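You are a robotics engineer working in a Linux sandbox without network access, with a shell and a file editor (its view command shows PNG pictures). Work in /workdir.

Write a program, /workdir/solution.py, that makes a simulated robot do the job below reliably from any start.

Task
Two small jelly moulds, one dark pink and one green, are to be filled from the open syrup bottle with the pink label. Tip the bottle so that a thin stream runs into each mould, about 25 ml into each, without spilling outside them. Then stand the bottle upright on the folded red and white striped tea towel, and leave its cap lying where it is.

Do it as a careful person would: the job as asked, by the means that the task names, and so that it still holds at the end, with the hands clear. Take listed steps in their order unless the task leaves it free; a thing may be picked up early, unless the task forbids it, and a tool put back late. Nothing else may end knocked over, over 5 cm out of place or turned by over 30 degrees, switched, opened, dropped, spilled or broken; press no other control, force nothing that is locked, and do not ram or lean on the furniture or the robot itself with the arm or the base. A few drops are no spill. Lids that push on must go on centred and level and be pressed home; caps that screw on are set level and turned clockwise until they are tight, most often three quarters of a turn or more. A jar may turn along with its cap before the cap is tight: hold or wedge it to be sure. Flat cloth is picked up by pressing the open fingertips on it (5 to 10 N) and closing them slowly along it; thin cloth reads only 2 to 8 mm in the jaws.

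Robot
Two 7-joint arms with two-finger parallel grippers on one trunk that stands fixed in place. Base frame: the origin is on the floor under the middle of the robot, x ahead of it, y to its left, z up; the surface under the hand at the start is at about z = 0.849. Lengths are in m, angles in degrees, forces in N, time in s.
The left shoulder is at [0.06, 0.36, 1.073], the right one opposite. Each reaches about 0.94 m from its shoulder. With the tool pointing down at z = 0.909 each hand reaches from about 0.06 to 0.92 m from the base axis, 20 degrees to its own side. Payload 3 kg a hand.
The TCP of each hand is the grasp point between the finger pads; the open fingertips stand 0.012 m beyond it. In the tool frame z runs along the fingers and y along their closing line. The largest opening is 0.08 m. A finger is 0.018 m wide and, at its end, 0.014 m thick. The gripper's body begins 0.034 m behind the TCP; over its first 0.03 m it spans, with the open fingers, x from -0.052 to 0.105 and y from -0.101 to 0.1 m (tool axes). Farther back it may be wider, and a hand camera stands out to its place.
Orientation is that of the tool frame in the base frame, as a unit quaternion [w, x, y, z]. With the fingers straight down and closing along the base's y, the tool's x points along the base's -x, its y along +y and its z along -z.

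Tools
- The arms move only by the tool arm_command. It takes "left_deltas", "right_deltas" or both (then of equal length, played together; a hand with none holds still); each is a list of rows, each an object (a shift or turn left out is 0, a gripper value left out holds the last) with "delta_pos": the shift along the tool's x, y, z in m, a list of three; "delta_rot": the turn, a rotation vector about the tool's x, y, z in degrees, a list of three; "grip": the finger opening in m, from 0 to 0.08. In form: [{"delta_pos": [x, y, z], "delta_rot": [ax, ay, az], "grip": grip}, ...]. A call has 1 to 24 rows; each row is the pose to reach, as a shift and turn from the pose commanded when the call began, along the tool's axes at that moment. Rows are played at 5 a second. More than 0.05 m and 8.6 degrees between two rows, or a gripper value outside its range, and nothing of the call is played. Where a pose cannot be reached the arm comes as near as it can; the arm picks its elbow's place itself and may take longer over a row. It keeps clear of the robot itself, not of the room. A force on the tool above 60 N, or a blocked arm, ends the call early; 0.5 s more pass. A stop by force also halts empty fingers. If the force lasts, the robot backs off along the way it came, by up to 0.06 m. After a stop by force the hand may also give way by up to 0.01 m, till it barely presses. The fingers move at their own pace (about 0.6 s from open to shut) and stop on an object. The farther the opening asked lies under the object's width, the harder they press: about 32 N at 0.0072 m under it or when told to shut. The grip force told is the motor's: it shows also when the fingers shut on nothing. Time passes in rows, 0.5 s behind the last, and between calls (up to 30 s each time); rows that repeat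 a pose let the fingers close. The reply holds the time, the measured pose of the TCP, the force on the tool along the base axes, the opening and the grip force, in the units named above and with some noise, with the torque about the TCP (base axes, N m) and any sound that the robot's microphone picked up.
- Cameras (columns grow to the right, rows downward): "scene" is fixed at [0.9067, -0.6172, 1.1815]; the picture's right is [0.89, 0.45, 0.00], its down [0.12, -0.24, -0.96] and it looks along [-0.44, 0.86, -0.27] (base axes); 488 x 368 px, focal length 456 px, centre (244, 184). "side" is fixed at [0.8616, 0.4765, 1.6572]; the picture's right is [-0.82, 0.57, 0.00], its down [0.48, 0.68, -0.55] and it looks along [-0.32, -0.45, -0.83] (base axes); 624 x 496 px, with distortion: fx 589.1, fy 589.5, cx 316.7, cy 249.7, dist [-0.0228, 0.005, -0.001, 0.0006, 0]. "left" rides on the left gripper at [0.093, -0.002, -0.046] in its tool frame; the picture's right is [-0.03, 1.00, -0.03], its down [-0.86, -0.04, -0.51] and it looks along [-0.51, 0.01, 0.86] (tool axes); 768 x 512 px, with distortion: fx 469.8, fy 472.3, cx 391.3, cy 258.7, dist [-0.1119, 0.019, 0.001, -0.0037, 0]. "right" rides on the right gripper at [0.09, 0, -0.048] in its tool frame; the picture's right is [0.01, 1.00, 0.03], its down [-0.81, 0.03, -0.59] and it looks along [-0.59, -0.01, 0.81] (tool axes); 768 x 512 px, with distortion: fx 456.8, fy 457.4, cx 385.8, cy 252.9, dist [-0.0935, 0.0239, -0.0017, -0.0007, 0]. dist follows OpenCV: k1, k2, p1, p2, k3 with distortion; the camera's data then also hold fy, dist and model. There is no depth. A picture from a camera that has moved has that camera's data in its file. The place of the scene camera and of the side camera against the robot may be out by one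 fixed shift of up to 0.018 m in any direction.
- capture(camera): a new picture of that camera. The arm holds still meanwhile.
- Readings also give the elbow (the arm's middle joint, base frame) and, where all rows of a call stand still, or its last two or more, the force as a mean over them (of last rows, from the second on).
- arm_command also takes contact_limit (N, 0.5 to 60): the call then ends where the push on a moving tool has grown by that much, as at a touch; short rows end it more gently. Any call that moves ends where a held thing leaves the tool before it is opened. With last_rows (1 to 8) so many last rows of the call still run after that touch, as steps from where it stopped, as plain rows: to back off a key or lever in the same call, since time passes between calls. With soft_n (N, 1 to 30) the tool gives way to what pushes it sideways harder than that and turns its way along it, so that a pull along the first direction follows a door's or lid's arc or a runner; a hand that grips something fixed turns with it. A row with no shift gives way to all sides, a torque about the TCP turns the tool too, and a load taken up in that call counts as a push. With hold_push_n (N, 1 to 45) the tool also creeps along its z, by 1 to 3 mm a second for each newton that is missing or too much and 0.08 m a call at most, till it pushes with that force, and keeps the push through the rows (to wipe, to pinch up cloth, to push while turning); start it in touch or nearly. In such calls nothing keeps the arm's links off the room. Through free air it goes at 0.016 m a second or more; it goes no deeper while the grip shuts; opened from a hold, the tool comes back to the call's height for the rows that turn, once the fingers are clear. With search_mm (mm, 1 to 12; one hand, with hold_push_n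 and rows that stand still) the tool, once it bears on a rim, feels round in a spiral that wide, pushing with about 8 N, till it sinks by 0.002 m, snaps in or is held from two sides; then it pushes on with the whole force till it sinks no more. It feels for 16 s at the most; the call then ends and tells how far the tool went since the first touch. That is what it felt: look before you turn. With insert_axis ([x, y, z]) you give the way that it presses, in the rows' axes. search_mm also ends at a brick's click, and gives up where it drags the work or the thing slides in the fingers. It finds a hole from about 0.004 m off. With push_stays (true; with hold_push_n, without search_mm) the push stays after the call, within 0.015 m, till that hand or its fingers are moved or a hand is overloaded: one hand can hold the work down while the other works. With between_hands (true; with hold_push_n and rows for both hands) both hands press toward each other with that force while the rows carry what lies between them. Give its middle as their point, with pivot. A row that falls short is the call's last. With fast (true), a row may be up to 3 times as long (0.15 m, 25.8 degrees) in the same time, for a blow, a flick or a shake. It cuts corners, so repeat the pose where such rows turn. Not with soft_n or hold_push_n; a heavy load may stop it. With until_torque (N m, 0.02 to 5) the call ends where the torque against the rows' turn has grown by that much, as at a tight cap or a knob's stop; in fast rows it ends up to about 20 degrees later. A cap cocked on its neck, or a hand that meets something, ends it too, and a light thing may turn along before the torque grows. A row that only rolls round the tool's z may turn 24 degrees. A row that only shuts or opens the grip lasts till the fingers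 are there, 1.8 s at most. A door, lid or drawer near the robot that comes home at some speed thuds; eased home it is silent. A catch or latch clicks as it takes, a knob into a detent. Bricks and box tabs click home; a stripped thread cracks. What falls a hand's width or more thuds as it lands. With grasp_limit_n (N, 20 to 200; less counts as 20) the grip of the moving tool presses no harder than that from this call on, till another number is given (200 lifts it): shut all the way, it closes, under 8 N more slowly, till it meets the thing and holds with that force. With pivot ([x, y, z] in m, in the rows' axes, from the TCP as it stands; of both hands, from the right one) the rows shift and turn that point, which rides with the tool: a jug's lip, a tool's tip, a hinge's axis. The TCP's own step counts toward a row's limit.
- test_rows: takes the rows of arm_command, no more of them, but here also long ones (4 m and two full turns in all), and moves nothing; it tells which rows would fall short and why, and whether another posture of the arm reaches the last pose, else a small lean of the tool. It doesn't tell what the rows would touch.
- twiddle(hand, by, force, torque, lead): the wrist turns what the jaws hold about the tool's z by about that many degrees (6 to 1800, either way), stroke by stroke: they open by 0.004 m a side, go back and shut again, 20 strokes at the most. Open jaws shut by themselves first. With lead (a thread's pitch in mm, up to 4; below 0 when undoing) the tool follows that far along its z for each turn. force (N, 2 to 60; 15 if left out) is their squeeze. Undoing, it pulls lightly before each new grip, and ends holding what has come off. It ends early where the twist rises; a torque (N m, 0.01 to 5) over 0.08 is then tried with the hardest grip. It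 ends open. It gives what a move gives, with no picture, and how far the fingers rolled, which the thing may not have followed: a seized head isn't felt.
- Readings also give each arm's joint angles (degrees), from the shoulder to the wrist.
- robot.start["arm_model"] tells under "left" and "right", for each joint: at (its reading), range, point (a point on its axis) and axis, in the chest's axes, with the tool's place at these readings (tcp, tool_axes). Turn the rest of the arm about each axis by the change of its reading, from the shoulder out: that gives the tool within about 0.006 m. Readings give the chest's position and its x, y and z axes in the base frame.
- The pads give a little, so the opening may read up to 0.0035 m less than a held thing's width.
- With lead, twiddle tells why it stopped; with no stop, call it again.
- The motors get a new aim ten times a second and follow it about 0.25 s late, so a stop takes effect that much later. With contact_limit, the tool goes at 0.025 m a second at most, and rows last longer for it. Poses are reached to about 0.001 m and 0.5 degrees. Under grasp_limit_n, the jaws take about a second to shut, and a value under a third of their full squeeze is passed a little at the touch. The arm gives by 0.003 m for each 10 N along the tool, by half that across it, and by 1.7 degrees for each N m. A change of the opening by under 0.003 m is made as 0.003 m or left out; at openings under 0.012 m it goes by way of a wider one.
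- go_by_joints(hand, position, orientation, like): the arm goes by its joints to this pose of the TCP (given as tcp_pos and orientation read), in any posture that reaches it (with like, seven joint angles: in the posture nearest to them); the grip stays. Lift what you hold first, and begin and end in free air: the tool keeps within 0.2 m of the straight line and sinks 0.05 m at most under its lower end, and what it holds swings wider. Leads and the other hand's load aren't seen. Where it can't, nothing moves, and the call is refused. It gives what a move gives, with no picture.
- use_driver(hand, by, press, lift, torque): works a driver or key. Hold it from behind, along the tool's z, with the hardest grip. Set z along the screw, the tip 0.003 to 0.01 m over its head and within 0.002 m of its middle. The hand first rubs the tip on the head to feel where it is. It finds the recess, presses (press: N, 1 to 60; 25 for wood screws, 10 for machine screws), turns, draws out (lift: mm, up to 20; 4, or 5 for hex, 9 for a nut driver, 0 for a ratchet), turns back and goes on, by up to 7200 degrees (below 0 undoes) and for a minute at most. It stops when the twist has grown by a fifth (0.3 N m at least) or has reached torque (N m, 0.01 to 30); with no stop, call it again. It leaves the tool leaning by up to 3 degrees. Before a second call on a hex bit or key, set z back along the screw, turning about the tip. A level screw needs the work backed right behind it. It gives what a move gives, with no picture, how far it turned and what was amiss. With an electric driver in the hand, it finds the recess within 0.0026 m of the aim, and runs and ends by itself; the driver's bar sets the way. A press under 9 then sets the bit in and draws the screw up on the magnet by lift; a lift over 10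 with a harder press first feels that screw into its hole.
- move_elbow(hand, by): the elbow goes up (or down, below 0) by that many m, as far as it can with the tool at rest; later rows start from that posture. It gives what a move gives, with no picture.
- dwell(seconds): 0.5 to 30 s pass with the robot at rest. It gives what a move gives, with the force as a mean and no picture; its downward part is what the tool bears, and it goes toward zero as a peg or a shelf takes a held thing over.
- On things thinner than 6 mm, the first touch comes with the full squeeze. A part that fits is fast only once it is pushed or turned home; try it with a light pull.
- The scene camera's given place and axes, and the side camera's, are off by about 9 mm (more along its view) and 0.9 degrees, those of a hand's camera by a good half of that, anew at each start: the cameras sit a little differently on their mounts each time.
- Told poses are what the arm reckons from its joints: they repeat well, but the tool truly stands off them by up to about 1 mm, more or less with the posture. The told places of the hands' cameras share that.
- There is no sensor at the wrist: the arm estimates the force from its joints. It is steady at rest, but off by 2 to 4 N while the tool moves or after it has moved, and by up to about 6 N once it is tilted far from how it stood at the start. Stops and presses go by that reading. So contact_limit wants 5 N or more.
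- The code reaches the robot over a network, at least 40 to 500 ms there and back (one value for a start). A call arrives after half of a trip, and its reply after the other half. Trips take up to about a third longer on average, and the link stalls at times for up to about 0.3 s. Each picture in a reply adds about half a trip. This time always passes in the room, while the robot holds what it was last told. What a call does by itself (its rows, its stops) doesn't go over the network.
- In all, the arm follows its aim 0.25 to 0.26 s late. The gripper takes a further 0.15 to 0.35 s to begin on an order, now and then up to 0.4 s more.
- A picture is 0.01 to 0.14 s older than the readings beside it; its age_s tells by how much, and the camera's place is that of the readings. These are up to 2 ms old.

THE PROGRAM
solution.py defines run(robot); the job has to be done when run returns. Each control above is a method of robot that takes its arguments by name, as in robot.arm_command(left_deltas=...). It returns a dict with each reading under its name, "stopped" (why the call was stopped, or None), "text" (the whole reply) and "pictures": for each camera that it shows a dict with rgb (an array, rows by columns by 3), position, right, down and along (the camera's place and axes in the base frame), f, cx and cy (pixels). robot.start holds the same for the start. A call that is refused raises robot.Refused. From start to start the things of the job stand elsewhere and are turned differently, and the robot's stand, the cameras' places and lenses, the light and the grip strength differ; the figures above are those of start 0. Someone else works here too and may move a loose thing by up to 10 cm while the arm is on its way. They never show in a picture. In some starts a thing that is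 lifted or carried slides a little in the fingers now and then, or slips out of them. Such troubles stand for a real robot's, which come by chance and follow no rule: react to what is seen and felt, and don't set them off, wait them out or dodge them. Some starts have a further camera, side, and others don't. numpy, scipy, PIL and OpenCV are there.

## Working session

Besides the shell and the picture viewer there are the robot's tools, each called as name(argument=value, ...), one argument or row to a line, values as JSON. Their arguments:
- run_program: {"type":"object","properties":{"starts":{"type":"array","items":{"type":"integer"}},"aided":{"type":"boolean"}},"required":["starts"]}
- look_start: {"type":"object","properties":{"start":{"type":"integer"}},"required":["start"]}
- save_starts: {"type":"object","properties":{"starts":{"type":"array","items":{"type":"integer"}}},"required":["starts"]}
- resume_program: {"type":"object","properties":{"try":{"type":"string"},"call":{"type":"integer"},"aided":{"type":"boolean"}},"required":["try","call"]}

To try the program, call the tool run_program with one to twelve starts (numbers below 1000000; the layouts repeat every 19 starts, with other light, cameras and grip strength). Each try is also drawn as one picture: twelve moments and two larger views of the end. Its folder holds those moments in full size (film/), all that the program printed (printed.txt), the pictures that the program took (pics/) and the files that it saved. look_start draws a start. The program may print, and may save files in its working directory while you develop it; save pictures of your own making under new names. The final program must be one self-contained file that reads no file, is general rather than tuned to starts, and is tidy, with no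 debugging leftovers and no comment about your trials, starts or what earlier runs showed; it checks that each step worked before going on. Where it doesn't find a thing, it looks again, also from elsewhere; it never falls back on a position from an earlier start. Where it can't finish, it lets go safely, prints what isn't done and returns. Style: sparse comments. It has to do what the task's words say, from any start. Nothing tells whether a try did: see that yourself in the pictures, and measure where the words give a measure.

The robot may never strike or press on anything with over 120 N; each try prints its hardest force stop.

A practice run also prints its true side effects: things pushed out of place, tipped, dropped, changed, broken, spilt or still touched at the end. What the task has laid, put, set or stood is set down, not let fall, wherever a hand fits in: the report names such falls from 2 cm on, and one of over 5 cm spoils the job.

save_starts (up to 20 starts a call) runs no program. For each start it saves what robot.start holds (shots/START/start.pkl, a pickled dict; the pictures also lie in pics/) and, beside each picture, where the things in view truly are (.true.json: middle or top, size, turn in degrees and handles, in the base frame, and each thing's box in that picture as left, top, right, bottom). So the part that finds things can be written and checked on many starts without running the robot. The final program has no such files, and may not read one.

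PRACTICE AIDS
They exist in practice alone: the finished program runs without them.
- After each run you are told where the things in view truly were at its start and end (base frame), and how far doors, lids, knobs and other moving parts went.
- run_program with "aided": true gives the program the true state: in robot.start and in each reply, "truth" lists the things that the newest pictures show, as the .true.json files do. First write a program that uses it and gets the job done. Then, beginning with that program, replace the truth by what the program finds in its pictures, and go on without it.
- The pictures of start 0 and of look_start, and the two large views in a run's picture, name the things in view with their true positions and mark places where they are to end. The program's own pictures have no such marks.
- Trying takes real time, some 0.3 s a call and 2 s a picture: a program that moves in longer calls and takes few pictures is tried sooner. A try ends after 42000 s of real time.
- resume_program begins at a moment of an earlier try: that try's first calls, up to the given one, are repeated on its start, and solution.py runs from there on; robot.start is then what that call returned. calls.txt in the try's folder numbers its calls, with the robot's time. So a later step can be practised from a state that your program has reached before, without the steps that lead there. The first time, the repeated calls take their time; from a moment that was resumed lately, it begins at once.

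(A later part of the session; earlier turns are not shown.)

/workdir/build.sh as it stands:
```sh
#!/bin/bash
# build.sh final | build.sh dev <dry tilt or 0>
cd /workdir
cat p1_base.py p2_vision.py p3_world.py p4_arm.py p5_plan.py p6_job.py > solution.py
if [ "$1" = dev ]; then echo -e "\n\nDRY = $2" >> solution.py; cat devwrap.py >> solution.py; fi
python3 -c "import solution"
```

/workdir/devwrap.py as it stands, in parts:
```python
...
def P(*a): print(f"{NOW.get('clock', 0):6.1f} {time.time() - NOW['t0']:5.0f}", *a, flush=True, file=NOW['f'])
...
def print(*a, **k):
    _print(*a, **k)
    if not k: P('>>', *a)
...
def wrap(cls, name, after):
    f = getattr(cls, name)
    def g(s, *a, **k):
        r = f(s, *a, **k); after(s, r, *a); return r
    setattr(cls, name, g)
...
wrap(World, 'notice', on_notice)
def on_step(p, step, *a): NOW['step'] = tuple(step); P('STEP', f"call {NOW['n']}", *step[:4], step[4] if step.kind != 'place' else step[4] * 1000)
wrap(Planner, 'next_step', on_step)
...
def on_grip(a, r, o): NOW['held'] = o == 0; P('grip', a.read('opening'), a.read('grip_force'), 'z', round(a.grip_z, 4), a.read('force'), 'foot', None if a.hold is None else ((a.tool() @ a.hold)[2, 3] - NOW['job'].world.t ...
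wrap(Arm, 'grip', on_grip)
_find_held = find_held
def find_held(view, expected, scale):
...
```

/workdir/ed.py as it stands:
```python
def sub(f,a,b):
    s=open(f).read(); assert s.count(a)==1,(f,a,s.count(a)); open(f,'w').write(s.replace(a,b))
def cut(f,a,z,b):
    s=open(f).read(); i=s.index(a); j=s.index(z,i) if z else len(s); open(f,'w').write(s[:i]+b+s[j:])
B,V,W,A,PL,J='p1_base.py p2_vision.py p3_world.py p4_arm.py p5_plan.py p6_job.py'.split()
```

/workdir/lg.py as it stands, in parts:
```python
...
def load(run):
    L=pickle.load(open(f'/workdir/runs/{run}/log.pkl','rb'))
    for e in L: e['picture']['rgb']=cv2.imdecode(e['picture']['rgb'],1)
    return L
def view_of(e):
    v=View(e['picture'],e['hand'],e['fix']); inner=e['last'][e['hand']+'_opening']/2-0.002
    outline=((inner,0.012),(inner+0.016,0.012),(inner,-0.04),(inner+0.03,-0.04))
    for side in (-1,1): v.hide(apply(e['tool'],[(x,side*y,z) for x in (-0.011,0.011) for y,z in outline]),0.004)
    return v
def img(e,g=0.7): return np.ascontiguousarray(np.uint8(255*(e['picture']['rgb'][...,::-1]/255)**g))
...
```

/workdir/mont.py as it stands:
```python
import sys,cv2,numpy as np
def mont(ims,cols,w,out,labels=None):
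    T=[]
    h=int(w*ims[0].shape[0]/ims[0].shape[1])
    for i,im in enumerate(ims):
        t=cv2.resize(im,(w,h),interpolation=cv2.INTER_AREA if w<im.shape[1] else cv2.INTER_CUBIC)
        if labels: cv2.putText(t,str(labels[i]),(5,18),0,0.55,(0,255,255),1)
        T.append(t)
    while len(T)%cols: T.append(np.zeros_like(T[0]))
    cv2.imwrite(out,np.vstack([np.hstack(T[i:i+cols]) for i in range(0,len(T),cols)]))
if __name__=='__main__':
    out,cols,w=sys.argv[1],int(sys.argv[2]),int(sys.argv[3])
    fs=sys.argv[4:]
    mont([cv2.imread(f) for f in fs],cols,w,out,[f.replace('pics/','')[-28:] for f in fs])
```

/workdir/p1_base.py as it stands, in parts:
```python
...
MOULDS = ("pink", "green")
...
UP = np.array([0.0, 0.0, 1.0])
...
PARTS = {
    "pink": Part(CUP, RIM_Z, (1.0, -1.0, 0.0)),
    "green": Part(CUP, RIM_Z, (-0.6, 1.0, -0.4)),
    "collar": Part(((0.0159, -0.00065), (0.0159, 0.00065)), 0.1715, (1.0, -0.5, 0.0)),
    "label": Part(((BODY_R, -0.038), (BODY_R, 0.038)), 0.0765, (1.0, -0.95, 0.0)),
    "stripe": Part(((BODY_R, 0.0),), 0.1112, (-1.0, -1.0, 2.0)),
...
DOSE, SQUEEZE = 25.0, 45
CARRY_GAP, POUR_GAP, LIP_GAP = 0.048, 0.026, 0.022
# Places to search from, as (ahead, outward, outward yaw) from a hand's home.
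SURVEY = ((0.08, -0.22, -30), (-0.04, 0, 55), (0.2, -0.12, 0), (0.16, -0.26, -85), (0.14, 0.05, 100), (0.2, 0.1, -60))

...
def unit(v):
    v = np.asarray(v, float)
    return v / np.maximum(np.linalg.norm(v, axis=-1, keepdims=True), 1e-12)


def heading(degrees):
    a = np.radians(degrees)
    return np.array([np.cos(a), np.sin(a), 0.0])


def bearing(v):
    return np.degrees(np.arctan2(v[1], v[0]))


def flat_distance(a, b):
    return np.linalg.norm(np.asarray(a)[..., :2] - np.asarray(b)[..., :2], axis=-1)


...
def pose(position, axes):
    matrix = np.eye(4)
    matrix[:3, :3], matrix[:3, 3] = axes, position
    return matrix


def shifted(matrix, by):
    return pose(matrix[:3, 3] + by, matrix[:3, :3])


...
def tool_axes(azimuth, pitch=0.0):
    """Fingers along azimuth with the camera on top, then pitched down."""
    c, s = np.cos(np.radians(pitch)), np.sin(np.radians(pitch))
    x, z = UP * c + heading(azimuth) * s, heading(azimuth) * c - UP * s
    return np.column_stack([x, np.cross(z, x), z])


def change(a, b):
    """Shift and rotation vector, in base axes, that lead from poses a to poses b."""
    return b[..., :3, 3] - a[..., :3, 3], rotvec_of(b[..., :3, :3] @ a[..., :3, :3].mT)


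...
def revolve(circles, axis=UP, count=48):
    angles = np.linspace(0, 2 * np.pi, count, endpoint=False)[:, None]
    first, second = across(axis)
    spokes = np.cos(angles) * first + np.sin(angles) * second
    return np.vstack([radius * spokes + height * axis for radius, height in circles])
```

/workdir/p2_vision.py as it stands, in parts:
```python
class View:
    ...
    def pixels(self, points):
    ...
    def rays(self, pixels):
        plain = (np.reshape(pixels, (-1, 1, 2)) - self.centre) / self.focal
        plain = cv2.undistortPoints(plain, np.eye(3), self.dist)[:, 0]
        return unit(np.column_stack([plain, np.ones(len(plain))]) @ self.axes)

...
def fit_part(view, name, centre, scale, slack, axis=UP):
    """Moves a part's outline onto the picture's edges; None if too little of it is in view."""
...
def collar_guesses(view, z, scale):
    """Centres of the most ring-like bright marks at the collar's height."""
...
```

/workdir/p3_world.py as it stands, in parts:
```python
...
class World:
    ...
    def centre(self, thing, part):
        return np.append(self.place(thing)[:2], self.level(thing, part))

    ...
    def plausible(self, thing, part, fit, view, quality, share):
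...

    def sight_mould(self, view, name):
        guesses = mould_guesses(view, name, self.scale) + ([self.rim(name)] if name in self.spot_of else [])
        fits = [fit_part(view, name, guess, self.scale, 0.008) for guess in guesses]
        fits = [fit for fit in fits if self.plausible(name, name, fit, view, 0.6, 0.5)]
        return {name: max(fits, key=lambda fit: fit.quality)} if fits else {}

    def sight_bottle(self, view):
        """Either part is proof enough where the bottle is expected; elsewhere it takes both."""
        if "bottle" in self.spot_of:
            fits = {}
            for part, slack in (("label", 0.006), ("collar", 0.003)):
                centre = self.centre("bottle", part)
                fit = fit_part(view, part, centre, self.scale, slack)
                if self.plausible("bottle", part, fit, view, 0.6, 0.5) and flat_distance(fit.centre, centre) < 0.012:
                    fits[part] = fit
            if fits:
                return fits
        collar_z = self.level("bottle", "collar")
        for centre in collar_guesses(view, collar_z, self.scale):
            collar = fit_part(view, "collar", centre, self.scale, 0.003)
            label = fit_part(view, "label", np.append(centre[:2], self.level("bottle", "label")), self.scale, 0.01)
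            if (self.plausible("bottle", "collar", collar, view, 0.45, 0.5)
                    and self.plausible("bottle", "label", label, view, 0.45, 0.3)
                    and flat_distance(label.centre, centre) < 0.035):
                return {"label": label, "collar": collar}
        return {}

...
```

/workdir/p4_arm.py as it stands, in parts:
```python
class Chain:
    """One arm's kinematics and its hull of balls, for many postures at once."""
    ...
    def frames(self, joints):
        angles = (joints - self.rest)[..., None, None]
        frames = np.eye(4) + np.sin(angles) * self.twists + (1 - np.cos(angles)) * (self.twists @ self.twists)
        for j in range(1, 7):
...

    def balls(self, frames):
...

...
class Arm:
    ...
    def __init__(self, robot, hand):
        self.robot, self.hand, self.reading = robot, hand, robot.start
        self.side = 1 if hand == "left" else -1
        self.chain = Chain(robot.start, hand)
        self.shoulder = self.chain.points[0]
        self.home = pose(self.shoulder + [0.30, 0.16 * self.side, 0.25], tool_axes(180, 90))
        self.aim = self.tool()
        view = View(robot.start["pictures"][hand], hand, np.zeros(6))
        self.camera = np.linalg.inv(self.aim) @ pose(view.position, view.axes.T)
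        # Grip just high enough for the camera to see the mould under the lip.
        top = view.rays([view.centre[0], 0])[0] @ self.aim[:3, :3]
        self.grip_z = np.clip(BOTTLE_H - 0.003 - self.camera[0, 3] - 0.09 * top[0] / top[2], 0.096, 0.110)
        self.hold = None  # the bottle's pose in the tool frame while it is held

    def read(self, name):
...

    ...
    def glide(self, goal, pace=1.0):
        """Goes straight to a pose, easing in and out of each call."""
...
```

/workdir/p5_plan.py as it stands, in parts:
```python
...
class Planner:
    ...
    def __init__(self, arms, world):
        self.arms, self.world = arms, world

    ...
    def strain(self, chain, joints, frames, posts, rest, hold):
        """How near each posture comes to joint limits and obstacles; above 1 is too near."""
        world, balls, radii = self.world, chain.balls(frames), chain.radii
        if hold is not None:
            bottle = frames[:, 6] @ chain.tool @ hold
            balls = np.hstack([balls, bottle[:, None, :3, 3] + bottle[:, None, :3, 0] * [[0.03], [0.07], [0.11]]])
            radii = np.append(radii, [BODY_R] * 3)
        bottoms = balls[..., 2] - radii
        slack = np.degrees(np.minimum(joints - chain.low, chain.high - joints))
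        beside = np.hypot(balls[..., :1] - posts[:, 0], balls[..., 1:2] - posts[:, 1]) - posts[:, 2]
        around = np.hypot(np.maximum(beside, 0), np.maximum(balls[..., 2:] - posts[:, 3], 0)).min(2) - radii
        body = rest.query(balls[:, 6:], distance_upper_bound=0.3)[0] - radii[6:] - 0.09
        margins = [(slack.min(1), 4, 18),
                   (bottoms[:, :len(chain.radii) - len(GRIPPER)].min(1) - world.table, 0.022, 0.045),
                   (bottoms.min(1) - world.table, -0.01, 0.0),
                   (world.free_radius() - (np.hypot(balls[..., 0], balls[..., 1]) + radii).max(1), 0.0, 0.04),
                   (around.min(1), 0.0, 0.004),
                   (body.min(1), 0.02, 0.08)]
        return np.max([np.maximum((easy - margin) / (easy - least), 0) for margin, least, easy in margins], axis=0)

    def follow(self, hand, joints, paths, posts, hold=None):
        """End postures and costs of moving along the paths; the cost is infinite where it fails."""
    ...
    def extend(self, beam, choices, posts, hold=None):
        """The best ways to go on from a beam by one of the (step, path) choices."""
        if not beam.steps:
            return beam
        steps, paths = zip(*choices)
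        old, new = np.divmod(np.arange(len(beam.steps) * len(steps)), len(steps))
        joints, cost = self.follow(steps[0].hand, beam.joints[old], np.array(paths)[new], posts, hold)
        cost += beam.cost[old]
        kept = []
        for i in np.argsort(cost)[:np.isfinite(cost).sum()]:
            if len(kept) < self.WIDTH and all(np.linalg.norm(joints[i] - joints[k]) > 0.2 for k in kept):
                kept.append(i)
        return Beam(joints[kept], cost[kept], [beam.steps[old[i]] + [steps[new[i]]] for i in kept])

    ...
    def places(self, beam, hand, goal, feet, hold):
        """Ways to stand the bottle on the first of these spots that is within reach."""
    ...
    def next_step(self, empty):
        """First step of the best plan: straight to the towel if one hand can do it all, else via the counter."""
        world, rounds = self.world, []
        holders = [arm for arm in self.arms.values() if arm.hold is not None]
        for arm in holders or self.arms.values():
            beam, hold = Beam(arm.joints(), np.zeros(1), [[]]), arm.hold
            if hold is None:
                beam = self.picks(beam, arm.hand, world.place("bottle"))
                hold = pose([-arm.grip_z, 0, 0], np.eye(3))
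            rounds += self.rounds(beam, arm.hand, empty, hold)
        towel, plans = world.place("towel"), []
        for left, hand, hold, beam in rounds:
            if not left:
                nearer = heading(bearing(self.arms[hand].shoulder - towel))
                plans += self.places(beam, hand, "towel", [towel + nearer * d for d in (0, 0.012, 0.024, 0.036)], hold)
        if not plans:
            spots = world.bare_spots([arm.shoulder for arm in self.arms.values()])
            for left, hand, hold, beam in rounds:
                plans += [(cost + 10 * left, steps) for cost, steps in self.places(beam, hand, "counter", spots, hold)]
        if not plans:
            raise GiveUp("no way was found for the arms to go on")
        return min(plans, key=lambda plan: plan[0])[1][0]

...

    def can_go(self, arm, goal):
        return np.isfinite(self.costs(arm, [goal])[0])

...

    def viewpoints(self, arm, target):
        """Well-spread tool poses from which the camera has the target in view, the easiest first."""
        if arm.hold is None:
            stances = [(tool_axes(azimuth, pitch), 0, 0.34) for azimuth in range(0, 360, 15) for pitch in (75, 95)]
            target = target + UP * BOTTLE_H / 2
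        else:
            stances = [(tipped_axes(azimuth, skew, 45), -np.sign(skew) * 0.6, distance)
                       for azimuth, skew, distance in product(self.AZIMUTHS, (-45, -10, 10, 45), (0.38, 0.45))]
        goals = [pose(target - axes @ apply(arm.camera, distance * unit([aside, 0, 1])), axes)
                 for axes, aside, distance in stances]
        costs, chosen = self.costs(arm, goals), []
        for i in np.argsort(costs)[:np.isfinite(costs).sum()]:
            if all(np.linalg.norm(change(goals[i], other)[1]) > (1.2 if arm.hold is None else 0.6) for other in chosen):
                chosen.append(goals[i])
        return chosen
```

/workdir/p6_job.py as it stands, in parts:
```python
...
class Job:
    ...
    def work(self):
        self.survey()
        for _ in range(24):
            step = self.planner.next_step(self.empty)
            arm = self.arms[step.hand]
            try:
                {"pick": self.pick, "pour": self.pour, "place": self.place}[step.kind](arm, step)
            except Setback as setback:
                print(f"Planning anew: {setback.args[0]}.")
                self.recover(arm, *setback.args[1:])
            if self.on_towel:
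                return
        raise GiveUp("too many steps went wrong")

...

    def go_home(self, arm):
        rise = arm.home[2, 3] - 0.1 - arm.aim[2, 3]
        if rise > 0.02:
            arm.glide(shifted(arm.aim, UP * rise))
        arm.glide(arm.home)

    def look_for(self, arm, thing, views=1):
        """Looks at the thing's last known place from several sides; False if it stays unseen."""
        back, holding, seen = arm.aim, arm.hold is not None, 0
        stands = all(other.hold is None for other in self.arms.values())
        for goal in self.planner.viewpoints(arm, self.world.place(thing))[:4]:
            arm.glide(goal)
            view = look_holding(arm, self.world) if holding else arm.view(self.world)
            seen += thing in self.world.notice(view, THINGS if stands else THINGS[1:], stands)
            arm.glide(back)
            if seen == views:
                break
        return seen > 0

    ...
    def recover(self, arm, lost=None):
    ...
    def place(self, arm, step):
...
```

View /workdir/v/a.png

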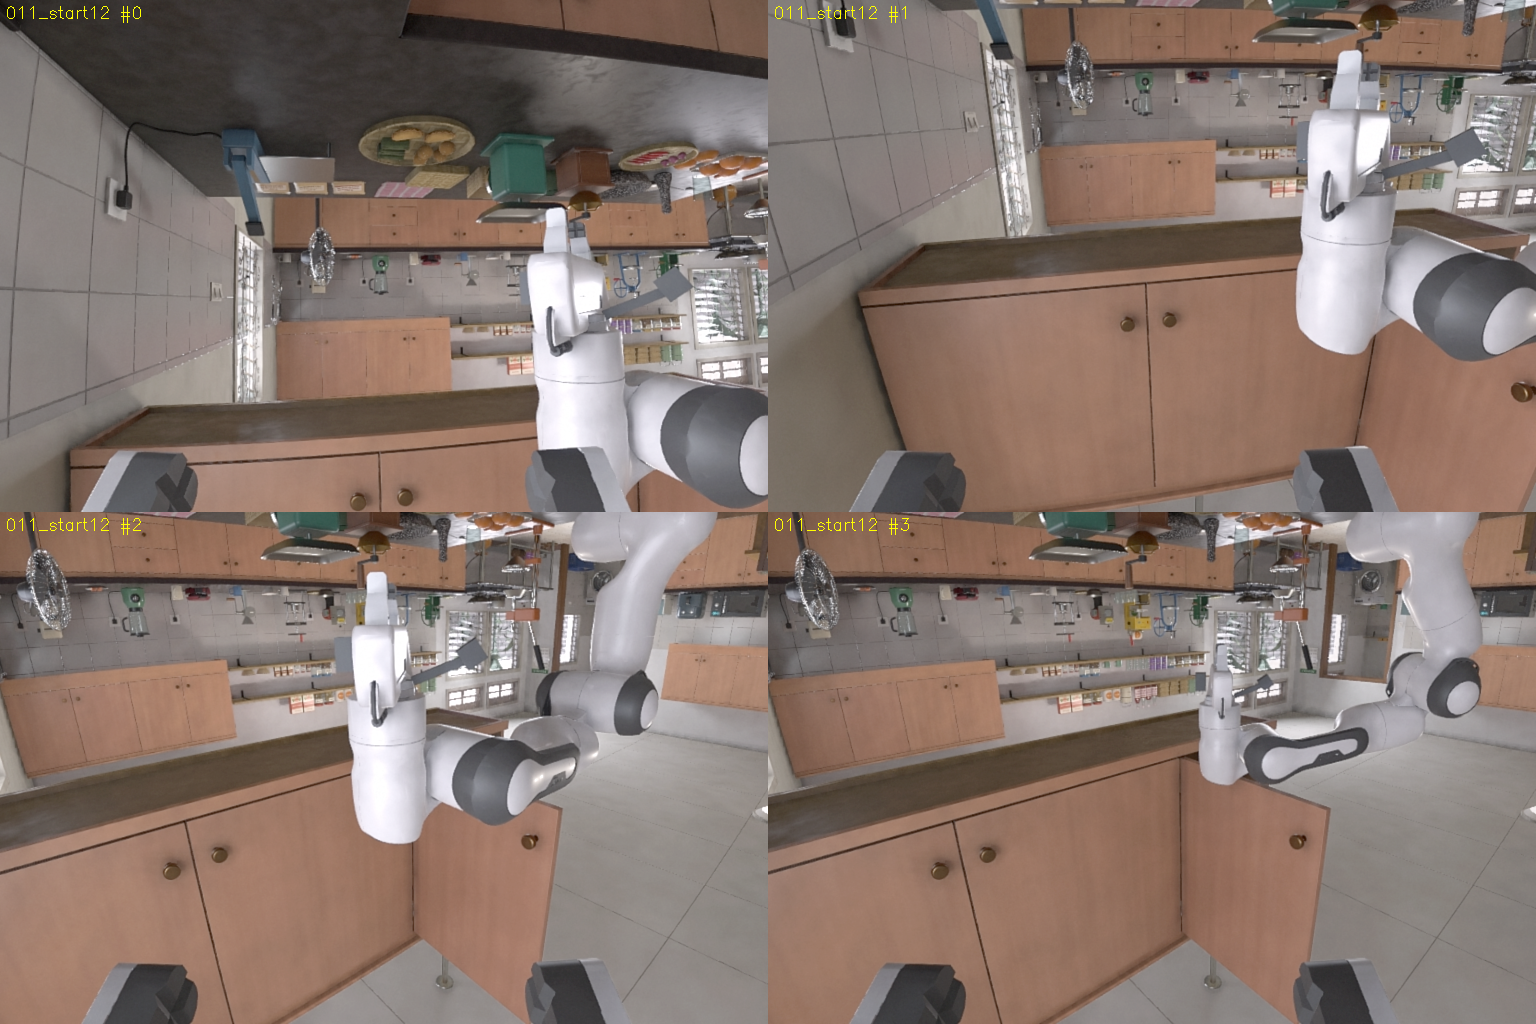

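```bash
cd /workdir && cat > t15.py <<'E'
from lg import *
np.set_printoptions(precision=3)
L=load('011_start12'); v=view_of(L[0]); z=0.860
def hit(v,px,z): r=v.rays(px)[0]; return v.position+r*(z-v.position[2])/r[2]
a,b=hit(v,[2,22],z),hit(v,[206,195],z); n=unit(np.cross(b-a,UP)); print('wall',a,b,n,n@a, 'corner',hit(v,[402,38],z))
def wall(v,px): r=v.rays(px)[0]; return v.position+r*((a-v.position)@n)/(r@n)
c=wall(v,[72,452]); print(c,wall(v,[148,406])); v1=view_of(L[1]); print(wall(v1,[860-768,291]))
v3=view_of(L[3]); print('hinge',hit(v3,[1182-768,757-512],c[2]+.02),'tip',hit(v3,[1329-768,805-512],c[2]+.02))
d=pickle.load(open('shots/12/start.pkl','rb')); ch=Chain(d,'left')
for q in (d['left_joint angles'],[19.6, -39.5, -14.5, 120.4, -9.2, 98.0, 7.0]):
    f=ch.frames(np.radians([q])); print((f[0,6]@ch.tool)[:3,3],(ch.balls(f)[0,:,2]+ch.radii)[:13])
im=img(L[2]); v=view_of(L[2]); B=ch.balls(ch.frames(np.radians([d['left_joint angles']])))[0]
for p,r in zip(B,ch.radii): cv2.polylines(im,[np.int32(v.pixels(p+revolve([(r,0)],unit(p-v.position))))],True,(0,200,0),1)
cv2.imwrite('v/a.png',im[::-1,::-1])
for run in ('010_start1','010_start9','010_start13','010_start2'):
    e=load(run)[4]; v=view_of(e); s=e['scale']; print(run)
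    for part,sl in (('label',.006),('label',.012),('collar',.003),('collar',.006)):
        c=e['places']['bottle']+UP*PARTS[part].height*s; f=fit_part(v,part,c,s,sl); print(' ',part,(f.centre-c)*1000,round(f.quality,2),round(f.share,2))
    for g in collar_guesses(v,c[2],s):
        f=fit_part(v,'collar',g,s,.003); l=fit_part(v,'label',g-UP*.095*s,s,.01); print('  guess',(g-c)*1000,(f.centre-c)*1000,round(f.quality,2),round(l.quality,2))
E
python3 t15.py
```

```text
wall [ 1.158 -0.42   0.86 ] [1.847 0.316 0.86 ] [ 0.73  -0.684  0.   ] 1.131826993892074 corner [0.723 0.014 0.86 ]
[ 1.328 -0.238  1.558] [ 1.549 -0.003  1.548]
[ 1.33  -0.236  1.554]
hinge [0.485 0.56  1.578] tip [0.189 0.252 1.578]
[ 0.485 -0.028  1.213] [1.253 1.363 1.45  1.449 1.522 1.513 1.487 1.469 1.479 1.477 1.5   1.455 1.405]
[0.391 0.384 1.296] [1.228 1.313 1.441 1.423 1.528 1.538 1.528 1.531 1.562 1.56  1.583 1.538 1.488]
010_start1
  label [-2.162 -7.559 -3.816] 0.35 1.0
  label [-1.726 -7.445 -4.04 ] 0.34 1.0
  collar [  1.358   7.913 -11.852] 0.33 1.0
  collar [-2.477 -6.261 -5.023] 0.97 1.0
  guess [ -3.115 -10.226   0.   ] [-2.476 -6.261 -5.024] 0.97 0.34
  guess [-3.115 -9.026  0.   ] [-2.476 -6.26  -5.025] 0.97 0.34
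  guess [ 28.085 264.574   0.   ] [ 27.293 258.332   3.502] 0.44 0.09
010_start9
  label [  0.556   4.988 -13.269] 0.15 1.0
  label [ -5.682  40.484 -90.537] 0.26 1.0
  collar [  1.086   4.646 -11.71 ] 0.31 1.0
  collar [ -1.295  14.592 -25.591] 0.52 1.0
  guess [  4.002 -11.408   0.   ] [ 3.322 -9.244 -4.56 ] 0.97 0.41
  guess [  6.402 -37.808   0.   ] [  6.099 -45.407  15.803] 0.26 0.07
010_start13
  label [-4.359 -3.173 -6.014] 0.11 1.0
  label [-8.08   3.451  5.424] 0.04 1.0
  collar [ 0.946  2.641 -2.931] 0.31 1.0
  collar [-1.623 -5.153 -4.49 ] 0.96 1.0
  guess [-2.725 -7.624  0.   ] [-1.622 -5.153 -4.492] 0.96 0.11
  guess [-1.525 -7.624  0.   ] [-1.622 -5.153 -4.492] 0.96 0.11
  guess [ 28.475 280.376   0.   ] [ 23.346 268.627   6.724] 0.47 0.09
010_start2
  label [ 0.616 -5.341 -5.045] 0.08 1.0
  label [ 0.947 -7.133 -2.34 ] 0.09 1.0
  collar [ 3.495  4.325 -3.552] 0.33 1.0
  collar [ 2.516 -6.398 -2.566] 0.93 1.0
  guess [ 2.86  -8.606  0.   ] [ 2.516 -6.398 -2.566] 0.93 0.1
  guess [ 1.66  -7.406  0.   ] [ 2.516 -6.397 -2.567] 0.93 0.09
  guess [ 2.86  -7.406  0.   ] [ 2.516 -6.398 -2.567] 0.93 0.1
```

View /workdir/v/a.png

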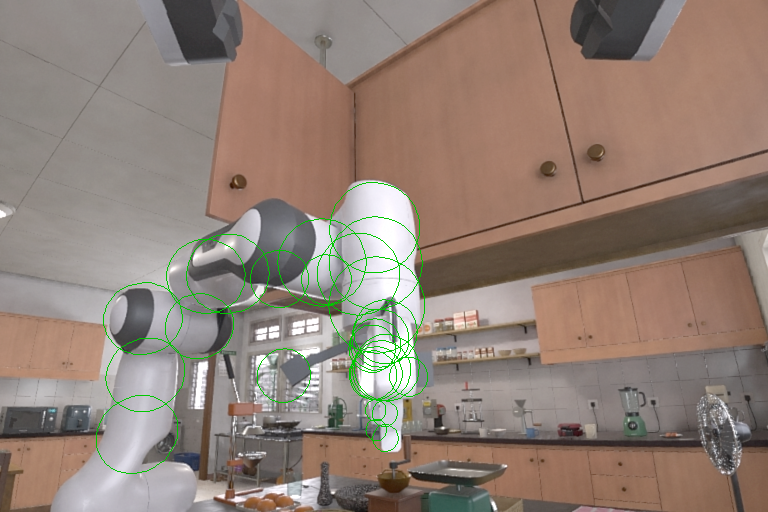

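```bash
cd /workdir && cat > t16.py <<'E'
from lg import *
import glob
np.set_printoptions(precision=2)
cols=[(1,-.95,0),(1,-.8,0),(1,-.6,0),(.6,-.9,.6),(.5,-.6,.5),(0,-.6,1)]; R=[];F=[]
for run in sorted(glob.glob('runs/0[01][09]_*')):
    L=load(run[5:]); k=0
    for i,e in enumerate(L):
        if e['hold'] is not None or 'bottle' not in e['true'] or (7<i<len(L)-2): continue
        v=view_of(e); t=e['true']['bottle']; z0,z1=t['foot_top_z']; s=(z1-z0)/.188; c=np.r_[t['centre'][:2],z0+.1715*s]
        done=False
        for g in collar_guesses(v,c[2],s):
            f=fit_part(v,'collar',g,s,.003)
            if f is None or f.quality<.45 or abs(f.centre[2]-c[2])>.035: continue
            true=flat_distance(g,c)<.03
            if true and done: continue
            q=[]
            for col in cols:
                PARTS['label']=PARTS['label']._replace(colour=col); l=fit_part(v,'label',g-UP*.095*s,s,.01); q.append(l.quality*(np.linalg.norm(l.centre-g+UP*.095)<.045) if l else 0)
            (R if true else F).append([f.quality]+q); done|=true
R=np.array(R);F=np.array(F); print(len(R),len(F)); print(np.percentile(R,[2,10,25,50,75],axis=0)); print(np.percentile(F,[50,90,100],axis=0))
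print((R[:,1:]>.45).mean(0),(np.maximum(R[:,1:],R[:,1:2])>.45).mean(0))
E
python3 t16.py
```

```text
89 30
[[0.83 0.06 0.29 0.32 0.27 0.36 0.3 ]
 [0.92 0.18 0.59 0.6  0.54 0.59 0.51]
 [0.97 0.35 0.8  0.82 0.76 0.78 0.65]
 [1.   0.55 0.86 0.92 0.85 0.89 0.72]
 [1.   0.9  0.97 0.98 0.94 0.95 0.84]]
[[0.62 0.03 0.03 0.05 0.04 0.05 0.06]
 [1.   0.08 0.12 0.13 0.07 0.15 0.18]
 [1.   0.11 0.14 0.22 0.17 0.21 0.21]]
[0.67 0.93 0.94 0.92 0.96 0.93] [0.67 0.93 0.94 0.93 0.96 0.96]
```

```bash
cd /workdir && python3 - <<'E'
from ed import *
sub(B,"(1.0, -0.95, 0.0)","(0.5, -0.6, 0.5)")
sub(B,"0.048, 0.026, 0.022\n","0.048, 0.026, 0.022\nHEADROOM = 0.69  # kept free under wall cupboards, above the counter\n")
cut(B,"SURVEY =","\n","SURVEY = ((0.24, -0.2, -10), (-0.02, 0.02, 55), (0.1, -0.26, -70), (0.22, 0.08, 25), (0.34, -0.32, -30), (0.14, 0, 95))")
sub(A,"[0.30, 0.16 * self.side, 0.25]","[0.30, 0.16 * self.side, 0.125]")
sub(W,'''fits = [fit for fit in fits if self.plausible(name, name, fit, view, 0.6, 0.5)]''','''fits = [fit for fit in fits if self.plausible(name, name, fit, view, 0.6, 0.5) or self.expected(name, name, fit)]''')
sub(W,'''    def sight_mould''','''    def expected(self, thing, part, fit):
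        if fit is None or thing not in self.spot_of or fit.quality < 0.65 or fit.share < 0.3:
            return False
        return np.linalg.norm(fit.centre - self.centre(thing, part)) < 0.012

    def sight_mould''')
cut(W,"            fits = {}\n            for part, slack","            if fits:",'''            fits = {part: fit_part(view, part, self.centre("bottle", part), self.scale, slack)
                    for part, slack in (("label", 0.006), ("collar", 0.003))}
            fits = {part: fit for part, fit in fits.items() if self.expected("bottle", part, fit)}
''')
sub(W,"label, view, 0.45, 0.3)","label, view, 0.35, 0.3)")
sub(PL,'''                   (bottoms.min(1) - world.table, -0.01, 0.0),
''','''                   (bottoms.min(1) - world.table, -0.01, 0.0),
                   (world.table + HEADROOM - (balls[..., 2] + radii).max(1), 0.0, 0.025),
''')
sub(PL,"self.arms, self.world = arms, world","self.arms, self.world, self.failed = arms, world, []")
sub(PL,"        cost += beam.cost[old]\n","""        repeats = [sum(bad[:3] == step[:3] and abs(bad.azimuth - step.azimuth) < 20 for bad in self.failed)
                   for step in steps]
        cost += beam.cost[old] + 0.2 * np.array(repeats)[new]
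""")
cut(PL,"                nearer =","        if not plans:",'''                nearer = heading(bearing(self.arms[hand].shoulder - towel))
                offsets = (0, 0.01, 0.018, 0.026, 0.034) if towel[1] * self.arms[hand].side >= 0 else (0, 0.01)
                plans += self.places(beam, hand, "towel", [towel + nearer * offset for offset in offsets], hold)
''')
cut(PL,"    def can_go","    def viewpoints",'''    def try_paths(self, arm, paths):
        """End postures and costs of paths that begin where the arm is."""
        known = self.world.known()
        stands = "bottle" in known and all(other.hold is None for other in self.arms.values())
        posts = self.posts(known & set(MOULDS), self.world.place("bottle") if stands else None)
        return self.follow(arm.hand, arm.joints().repeat(len(paths), 0), np.array(paths), posts, arm.hold)

    def can_go(self, arm, goal):
        return np.isfinite(self.try_paths(arm, [[goal]])[1][0])

    def way_home(self, arm):
        """A path home that unwinds the wrist the right way round."""
        paths = [[pose(arm.aim[:3, 3] + part * (arm.home - arm.aim)[:3, 3], tool_axes(azimuth, pitch)), arm.home]
                 for part, azimuth, pitch in product((0.1, 0.5, 0.9), (-135, -90, -45, 45, 90, 135, 180), (60, 90))]
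        joints, costs = self.try_paths(arm, paths)
        return paths[(costs + 0.1 * np.abs(joints[:, 2::2]).sum(1)).argmin()] if costs.min() < np.inf else [arm.home]

''')
sub(PL,"for azimuth in range(0, 360, 15) for pitch in (75, 95)]","for azimuth in range(0, 360, 15) for pitch in (60, 75, 95)]")
sub(PL,"(tool_axes(azimuth, pitch), 0, 0.34)","(tool_axes(azimuth, pitch), 0, 0.32)")
sub(PL,"        costs, chosen = self.costs(arm, goals), []\n","        goals = [goal for goal in goals if np.linalg.norm(change(arm.aim, goal)[1]) < 2.6]\n        costs, chosen = self.try_paths(arm, [[goal] for goal in goals])[1], []\n")
cut(J,"    def go_home","    def look_for",'''    def go_home(self, arm):
        rise = arm.home[2, 3] - arm.aim[2, 3]
        if rise > 0.02:
            arm.glide(shifted(arm.aim, UP * rise))
        turned = np.linalg.norm(change(arm.aim, arm.home)[1]) > 0.5
        for goal in self.planner.way_home(arm) if turned and self.world.table is not None else [arm.home]:
            arm.glide(goal)

''')
sub('devwrap.py',"wrap(Arm, 'grip', on_grip)","""wrap(Arm, 'grip', on_grip)
wrap(Arm, 'play', lambda a, ok, poses, *r: ok or a.reading['stopped'] or P('SHORT', a.aim[:3, 3] * 1000, [x * k for x, k in zip(change(poses[-1], a.aim), (1000, 57.3))], a.read('joint angles'), a.reading['text'][:300]))""")
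sub('devwrap.py',"def on_step(p, step, *a): ","def on_step(p, step, *a): assert len(p.failed) < 4; ")
sub(J,'''                self.recover(arm''','''                self.planner.failed.append(step)
                self.recover(arm''')
E
./build.sh dev 66; cat > t17.py <<'E'
from lg import *
np.set_printoptions(precision=3)
for s in (0,7,8,15):
    d=pickle.load(open(f'shots/{s}/start.pkl','rb')); j=Job(types.SimpleNamespace(start=d)); j.world.table=0.846
    for a in j.arms.values():
        q,c=j.planner.try_paths(a,[[a.home]]); j.world.table=1; q,_=j.planner.try_paths(a,[[a.home]]); j.world.table=0.846; a.reading=dict(d,**{a.hand+'_joint angles':np.degrees(q[0])}); a.aim=a.home
        print(s,a.hand,c,np.round(np.degrees(q[0])),(a.chain.balls(a.chain.frames(q))[0,:,2]+a.chain.radii).max())
    for a in j.arms.values():
        q,c=j.planner.try_paths(a,[[pose(a.home[:3,3]+[x,y*a.side,0],tool_axes(180+w*a.side,90))] for x,y,w in SURVEY]); print('   ',c,(a.chain.balls(a.chain.frames(q))[:,:,2]+a.chain.radii).max(1))
E
python3 t17.py
```

```text
0 left [0.158] [-10. -41. -13. 136.  -8.  84. -19.] 1.5013935428656207
0 right [0.053] [  3. -44. -22. 136. -15.  86. -12.] 1.4929054771479426
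    [0.501 0.034 0.257 0.479 0.526 0.522] [1.524 1.502 1.523 1.518 1.486 1.528]
    [0.461 0.034 0.182 0.383 0.487 0.516] [1.524 1.498 1.52  1.518 1.486 1.528]
7 left [0.041] [-37. -40.   7. 137.   4.  83. -33.] 1.5041167947091962
7 right [0.37] [ -4. -42. -17. 136. -11.  85. -16.] 1.497827237227127
    [0.391 0.034 0.114 0.471 0.425 0.279] [1.523 1.498 1.518 1.518 1.485 1.522]
    [0.478 0.034 0.225 0.432 0.503 0.514] [1.524 1.501 1.522 1.518 1.486 1.528]
8 left [0.163] [ 12. -47. -27. 136. -20.  88.  -7.] 1.4847946348383432
8 right [0.009] [-13. -41. -11. 136.  -7.  84. -20.] 1.5022007076333095
    [0.413 0.034 0.082 0.327 0.443 0.459] [1.524 1.492 1.516 1.518 1.485 1.527]
    [0.489 0.034 0.251 0.477 0.514 0.504] [1.524 1.502 1.523 1.518 1.486 1.527]
15 left [0.047] [ -7. -42. -15. 136. -10.  84. -17.] 1.4996799204581739
15 right [0.478] [ -4. -42. -17. 136. -12.  85. -16.] 1.4978071664535628
    [0.493 0.034 0.245 0.458 0.518 0.522] [1.524 1.501 1.522 1.518 1.486 1.528]
    [0.484 0.034 0.229 0.436 0.509 0.521] [1.524 1.501 1.522 1.518 1.486 1.528]
```

run_program(
  starts=[20,21,26,28,30,31,32],
  aided=true,
)

```text
start 20: the program ran to its end; ended at 129 s after 64 calls; force stops 0; side effects: none; picture: runs/012_start20/film.png
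truly, at the start (base frame, m): table rose syrup bottle middle [0.721, 0.488, 0.965], turned 15.0 degrees; pink jelly mould middle [0.865, 0.228, 0.885], turned 85.0 degrees; green jelly mould middle [0.601, -0.095, 0.885], turned 90.0 degrees; folded tea towel middle [0.826, -0.037, 0.879]; fried pasty middle [0.304, 0.948, 0.886], turned -148.0 degrees; fried pasty middle [0.389, 0.946, 0.886], turned -153.0 degrees; sesame ball middle [0.26, 1.009, 0.894], turned 62.0 degrees; scale pan middle [0.054, 1.006, 1.064], slid to 0.002 (shut 0.0, open 0.024); leaf wrapped rice roll middle [0.405, 1.011, 0.888], turned -178.0 degrees; cake tray middle [0.344, 1.018, 0.882], turned -178.0 degrees; sesame ball middle [0.313, 1.042, 0.894], turned 22.0 degrees; sesame ball middle [0.262, 1.065, 0.894], turned -18.0 degrees; leaf wrapped rice roll middle [0.408, 1.051, 0.888], turned 177.0 degrees; dial scale middle [0.054, 1.006, 0.952], turned -178.0 degrees
truly, at the end (base frame, m): table rose syrup bottle middle [0.828, -0.044, 0.975], turned -29.0 degrees; pink jelly mould middle [0.865, 0.228, 0.885], turned 85.0 degrees; green jelly mould middle [0.601, -0.095, 0.885], turned 90.0 degrees; folded tea towel middle [0.829, -0.043, 0.879]
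truly, parts that move: scale pan slides from 0 (shut) to 24 (open) mm: 2 at the start, 2 to 2 on the way, 2 at the end; sink window first slat turns from 0 (shut) to 70 (open) degrees: 60 at the start, 60 to 60 on the way, 60 at the end; sink window second slat turns from 0 (shut) to 70 (open) degrees: 60 at the start, 60 to 60 on the way, 60 at the end; sink window third slat turns from 0 (shut) to 70 (open) degrees: 60 at the start, 60 to 60 on the way, 60 at the end
The green mould holds about 25.0 ml.
The pink mould holds about 25.0 ml.
Planning anew: the left arm was held up.
Not done (the left arm was held up): the bottle isn't on the towel.

start 21: the program ran to its end; ended at 112 s after 53 calls; force stops 0; side effects: none; picture: runs/012_start21/film.png
truly, at the start (base frame, m): table rose syrup bottle middle [0.577, 0.408, 0.988], turned 62.0 degrees; pink jelly mould middle [0.584, 0.169, 0.906], turned 175.0 degrees; green jelly mould middle [0.579, 0.272, 0.906], turned 132.0 degrees; folded tea towel middle [0.834, 0.331, 0.9]
truly, at the end (base frame, m): table rose syrup bottle middle [0.834, 0.332, 0.998], turned 47.0 degrees; pink jelly mould middle [0.584, 0.169, 0.906], turned 175.0 degrees; green jelly mould middle [0.579, 0.272, 0.906], turned 132.0 degrees; folded tea towel middle [0.834, 0.331, 0.899]
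The green mould holds about 25.0 ml.
The pink mould holds about 25.0 ml.
Done: both moulds are filled and the bottle stands on the towel.

start 26: the program ran to its end; ended at 233 s after 105 calls; force stops 0; side effects: rose syrup bottle tipped; spare towel was pushed out of place; picture: runs/012_start26/film.png
truly, at the start (base frame, m): table rose syrup bottle middle [0.828, 0.276, 0.98], turned 90.0 degrees; pink jelly mould middle [0.743, 0.055, 0.898], turned -61.0 degrees; green jelly mould middle [0.574, -0.088, 0.898], turned -63.0 degrees; folded tea towel middle [0.848, -0.216, 0.892]; lid middle [0.805, 0.155, 0.892], turned -177.0 degrees
truly, at the end (base frame, m): table rose syrup bottle middle [0.904, -0.274, 0.923], turned 54.0 degrees; pink jelly mould middle [0.743, 0.055, 0.898], turned -61.0 degrees; green jelly mould middle [0.574, -0.088, 0.898], turned -63.0 degrees; folded tea towel middle [0.908, -0.295, 0.892]
truly, parts that move: sink window first slat turns from 0 (shut) to 70 (open) degrees: 60 at the start, 60 to 60 on the way, 60 at the end; sink window second slat turns from 0 (shut) to 70 (open) degrees: 60 at the start, 60 to 60 on the way, 60 at the end; sink window third slat turns from 0 (shut) to 70 (open) degrees: 60 at the start, 60 to 60 on the way, 60 at the end
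The pink mould holds about 25.0 ml.
The green mould holds about 25.0 ml.
Planning anew: the right arm was held up.
Planning anew: the right arm was held up.
Planning anew: the right arm was held up.
Planning anew: the bottle has left the fingers.
Not done (lost from sight: bottle): the bottle isn't on the towel.

start 28: the program ran to its end; ended at 44 s after 17 calls; force stops 0; side effects: none; picture: runs/012_start28/film.png
truly, at the start (base frame, m): table rose syrup bottle middle [0.574, 0.243, 0.959], turned -27.0 degrees; pink jelly mould middle [0.581, -0.054, 0.879], turned -10.0 degrees; green jelly mould middle [0.794, -0.241, 0.879], turned 141.0 degrees; folded tea towel middle [0.943, 0.078, 0.873]; lid middle [0.827, 0.243, 0.873], turned -180.0 degrees
truly, at the end (base frame, m): table rose syrup bottle middle [0.574, 0.243, 0.959], turned -27.0 degrees; pink jelly mould middle [0.581, -0.054, 0.879], turned -10.0 degrees; green jelly mould middle [0.794, -0.241, 0.879], turned 141.0 degrees; folded tea towel middle [0.943, 0.078, 0.873]
Planning anew: the right arm was held up.
Not done (the right arm was held up): the green mould isn't filled, the pink mould isn't filled, the bottle isn't on the towel.

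start 30: the program ran to its end; ended at 138 s after 68 calls; force stops 0; side effects: none; picture: runs/012_start30/film.png
truly, at the start (base frame, m): table rose syrup bottle middle [0.773, -0.063, 0.953], turned 37.0 degrees; pink jelly mould middle [0.66, -0.182, 0.872], turned -35.0 degrees; green jelly mould middle [0.66, -0.053, 0.872], turned -172.0 degrees; folded tea towel middle [0.846, -0.317, 0.867]; lid middle [0.762, 0.15, 0.867], turned -125.0 degrees
truly, at the end (base frame, m): table rose syrup bottle middle [0.845, -0.315, 0.963], turned -8.0 degrees; pink jelly mould middle [0.66, -0.182, 0.872], turned -35.0 degrees; green jelly mould middle [0.66, -0.053, 0.872], turned -172.0 degrees; folded tea towel middle [0.846, -0.317, 0.866]
truly, parts that move: sink window first slat turns from 0 (shut) to 70 (open) degrees: 60 at the start, 60 to 60 on the way, 60 at the end; sink window second slat turns from 0 (shut) to 70 (open) degrees: 60 at the start, 60 to 60 on the way, 60 at the end; sink window lever turns from -35 (shut) to 35 (open) degrees: 25 at the start, 25 to 25 on the way, 25 at the end; sink window third slat turns from 0 (shut) to 70 (open) degrees: 60 at the start, 60 to 60 on the way, 60 at the end
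Planning anew: the bottle isn't where it was.
The green mould holds about 25.0 ml.
The pink mould holds about 25.0 ml.
Done: both moulds are filled and the bottle stands on the towel.

start 31: the program ran to its end; ended at 94 s after 52 calls; force stops 0; side effects: none; picture: runs/012_start31/film.png
truly, at the start (base frame, m): table rose syrup bottle middle [0.515, -0.35, 0.953], turned 134.0 degrees; pink jelly mould middle [0.522, -0.575, 0.874], turned -99.0 degrees; green jelly mould middle [0.284, -0.724, 0.874], turned 178.0 degrees; folded tea towel middle [0.73, -0.479, 0.868]
truly, at the end (base frame, m): table rose syrup bottle middle [0.721, -0.476, 0.962], turned 111.0 degrees; pink jelly mould middle [0.522, -0.575, 0.874], turned -99.0 degrees; green jelly mould middle [0.284, -0.724, 0.874], turned 178.0 degrees; folded tea towel middle [0.721, -0.479, 0.868]; scale pan middle [0.735, 0.601, 1.049], slid to 0.002 (shut 0.0, open 0.024)
truly, parts that move: scale pan slides from 0 (shut) to 24 (open) mm: 2 at the start, 2 to 2 on the way, 2 at the end; sink window first slat turns from 0 (shut) to 70 (open) degrees: 60 at the start, 60 to 60 on the way, 60 at the end; sink window second slat turns from 0 (shut) to 70 (open) degrees: 60 at the start, 60 to 60 on the way, 60 at the end
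The green mould holds about 25.0 ml.
The pink mould holds about 25.0 ml.
Done: both moulds are filled and the bottle stands on the towel.

start 32: the program ran to its end; ended at 241 s after 117 calls; force stops 0; side effects: none; picture: runs/012_start32/film.png
truly, at the start (base frame, m): table rose syrup bottle middle [0.775, 0.391, 0.979], turned 59.0 degrees; pink jelly mould middle [0.832, 0.131, 0.897], turned -88.0 degrees; green jelly mould middle [0.675, -0.181, 0.897], turned 126.0 degrees; folded tea towel middle [0.939, -0.059, 0.892]
truly, at the end (base frame, m): table rose syrup bottle middle [0.638, 0.014, 0.979], turned 59.0 degrees; pink jelly mould middle [0.832, 0.131, 0.897], turned -88.0 degrees; green jelly mould middle [0.675, -0.181, 0.897], turned 126.0 degrees; folded tea towel middle [0.939, -0.059, 0.892]
truly, parts that move: sink window first slat turns from 0 (shut) to 70 (open) degrees: 60 at the start, 60 to 60 on the way, 60 at the end; sink window second slat turns from 0 (shut) to 70 (open) degrees: 60 at the start, 60 to 60 on the way, 60 at the end; sink window third slat turns from 0 (shut) to 70 (open) degrees: 60 at the start, 60 to 60 on the way, 60 at the end; sink window fourth slat turns from 0 (shut) to 70 (open) degrees: 60 at the start, 60 to 60 on the way, 60 at the end
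The pink mould holds about 25.0 ml.
The green mould holds about 25.0 ml.
Planning anew: the bottle isn't where it was.
Planning anew: the towel isn't where it was.
Planning anew: the towel isn't where it was.
Not done (lost from sight: towel): the bottle isn't on the towel.
```

```bash
cd /workdir; echo == 20; tail -13 runs/012_start20/trace.txt | cut -c1-330; echo == 26; grep -A60 'STEP.*place.*counter' runs/012_start26/trace.txt | grep -v 'tilt' | cut -c1-250 | tail -32; echo == 28; tail -8 runs/012_start28/trace.txt | cut -c1-400
```

```text
== 20
 120.5   263 >> Planning anew: the left arm was held up.
 121.9   265 grip 0.0801 0.0 z 0.1054 [0.6, 1.4, -1.9] foot None
 123.0   266 SHORT [ 757.2  165.6 1192.9] [array([ -3. ,  -4.5, -68.9]), array([-0.1,  0.1,  0.2])] [3.4, 52.2, 41.1, 24.9, -28.6, 108.4, -80.1] clock: 123.0
left_tcp_pos: [0.7572, 0.1656, 1.1929]
left_orientation: [0.014, 0.775, 0.631, -0.035]
left_force: [0.3, 0.4, -0.1]
left_wrist_torque: [-0.02, -0.1, 0.06]
left_opening: 0.0801
left_grip_force: 0.1
left_joint angles: [3.4, 52.2, 41.1, 24.9, -28.6, 108.4, -80.1]
left_elbow: [0.3441, 0.289
 123.0   266 >> Not done (the left arm was held up): the bottle isn't on the towel.
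 128.9   274 END
== 26
 127.7   318 STOPPED stopped in row 5 (right hand): the held thing left the tool; [0.1, 1.9, 1.1] [-4.3, 2.9, 2.4]
 127.7   318 >> Planning anew: the right arm was held up.
 127.7   318 STEP call 66 place right towel -45 [ 850.4 -200.   893.8]
 127.7   329 TRUE MOVE towel [ 57. -71.   0.]
 134.1   342 #21 held NONE 0.026
 134.1   342 #21 r -pink -green towel[-2.4 -3.8] z-0.4 s1.023 n4 [-1.7 -3.1 -5.1  4.7  2.9 -7.7]
 137.4   351 SHORT [ 851.7 -197.6 1060.4] [array([ 1.3,  2.4, 25.4]), array([ 0.4, -2.6,  0.3])] [16.6, 44.6, 9.9, 78.6, -108.9, 76.5, -53.9] clock: 137.4
left_tcp_pos: [0.3587, 0.5208, 1.198]
left_orientation: [0.0, 0.002, 1.0, 0.0]
left_force: [0.4, 1.3, 0.7]
left_wrist_torque: [-0.17, 0.01, -0.1]
left_opening: 0.0796
left_grip_force: 0.0
left_joint angles: [-9.2, -41.2, -13.6, 136.3, -9.0, 84.2, -18.8]
left_elbow: [-0.089, 0.3552, 1.36
 137.4   351 >> Planning anew: the right arm was held up.
 137.4   351 STEP call 70 place right towel -15 [ 902.6 -289.8  893.8]
 137.4   385 TRUE MOVE towel [ 5. -8.  0.]
 139.5   385 STOPPED stopped in row 8 (right hand): the held thing left the tool; [-0.5, 1.0, 1.0] [-3.7, 2.8, 3.3]
 139.5   385 >> Planning anew: the right arm was held up.
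 139.5   385 STEP call 71 place right towel -45 [ 902.6 -289.8  893.8]
 144.6   473 >> Planning anew: the bottle has left the fingers.
 146.7   480 grip 0.0801 0.0 z 0.1035 [-3.1, 1.1, 2.2] foot None
 160.4   528 #22 r -bottle pink[ 0.4 -0.5] green[ 1.  -0.6] -towel z-0.4 s1.023 n4 [-1.7 -3.1 -5.2  4.7  3.  -7.7]
 170.2   565 #23 r -bottle pink[ 0.4 -0.6] green[ 1.  -0.6] -towel z-0.5 s1.023 n4 [-1.7 -3.1 -5.2  4.6  2.9 -7.7]
 182.3   608 #24 r -bottle pink[ 0.4 -0.6] green[ 1.  -0.7] -towel z-0.5 s1.023 n4 [-1.7 -3.1 -5.2  4.7  3.1 -7.6]
 193.0   646 #25 l -bottle pink[ 0.4 -0.6] green[ 0.9 -0.7] -towel z-0.5 s1.023 n4 [-1.4 -2.1 -4.  -9.4 -8.8 -1.9]
 204.5   687 #26 l -bottle pink[ 0.3 -0.6] green[ 0.9 -0.7] -towel z-0.5 s1.024 n4 [-1.4 -1.9 -4.1 -9.9 -9.  -1.8]
 216.5   728 #27 l -bottle pink[ 0.3 -0.6] green[ 0.9 -0.7] -towel z-0.5 s1.024 n4 [ -1.4  -1.9  -4.2 -10.   -8.8  -1.6]
 226.0   761 #28 l -bottle pink[ 0.2 -0.6] green[ 0.8 -0.6] -towel z-0.5 s1.024 n4 [ -1.3  -1.9  -4.2 -10.2  -8.5  -1.4]
 231.3   778 >> Not done (lost from sight: bottle): the bottle isn't on the towel.
 233.2   784 END
== 28
left_force: [0.2, -0.6, -0.7]
left_wrist_torque: [0.0, -0.06, -0.06]
left_opening: 0.0802
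left_grip_force: 0.0
left_joint angles: [-7.0, -41.6, -15.1, 136.4, -10.0, 84.4, -17.4]
left_elbow: [-0.092, 0.3629, 1.36
  31.8    46 >> Not done (the right arm was held up): the green mould isn't filled, the pink mould isn't filled, the bottle isn't on the towel.
  44.3    63 END
```

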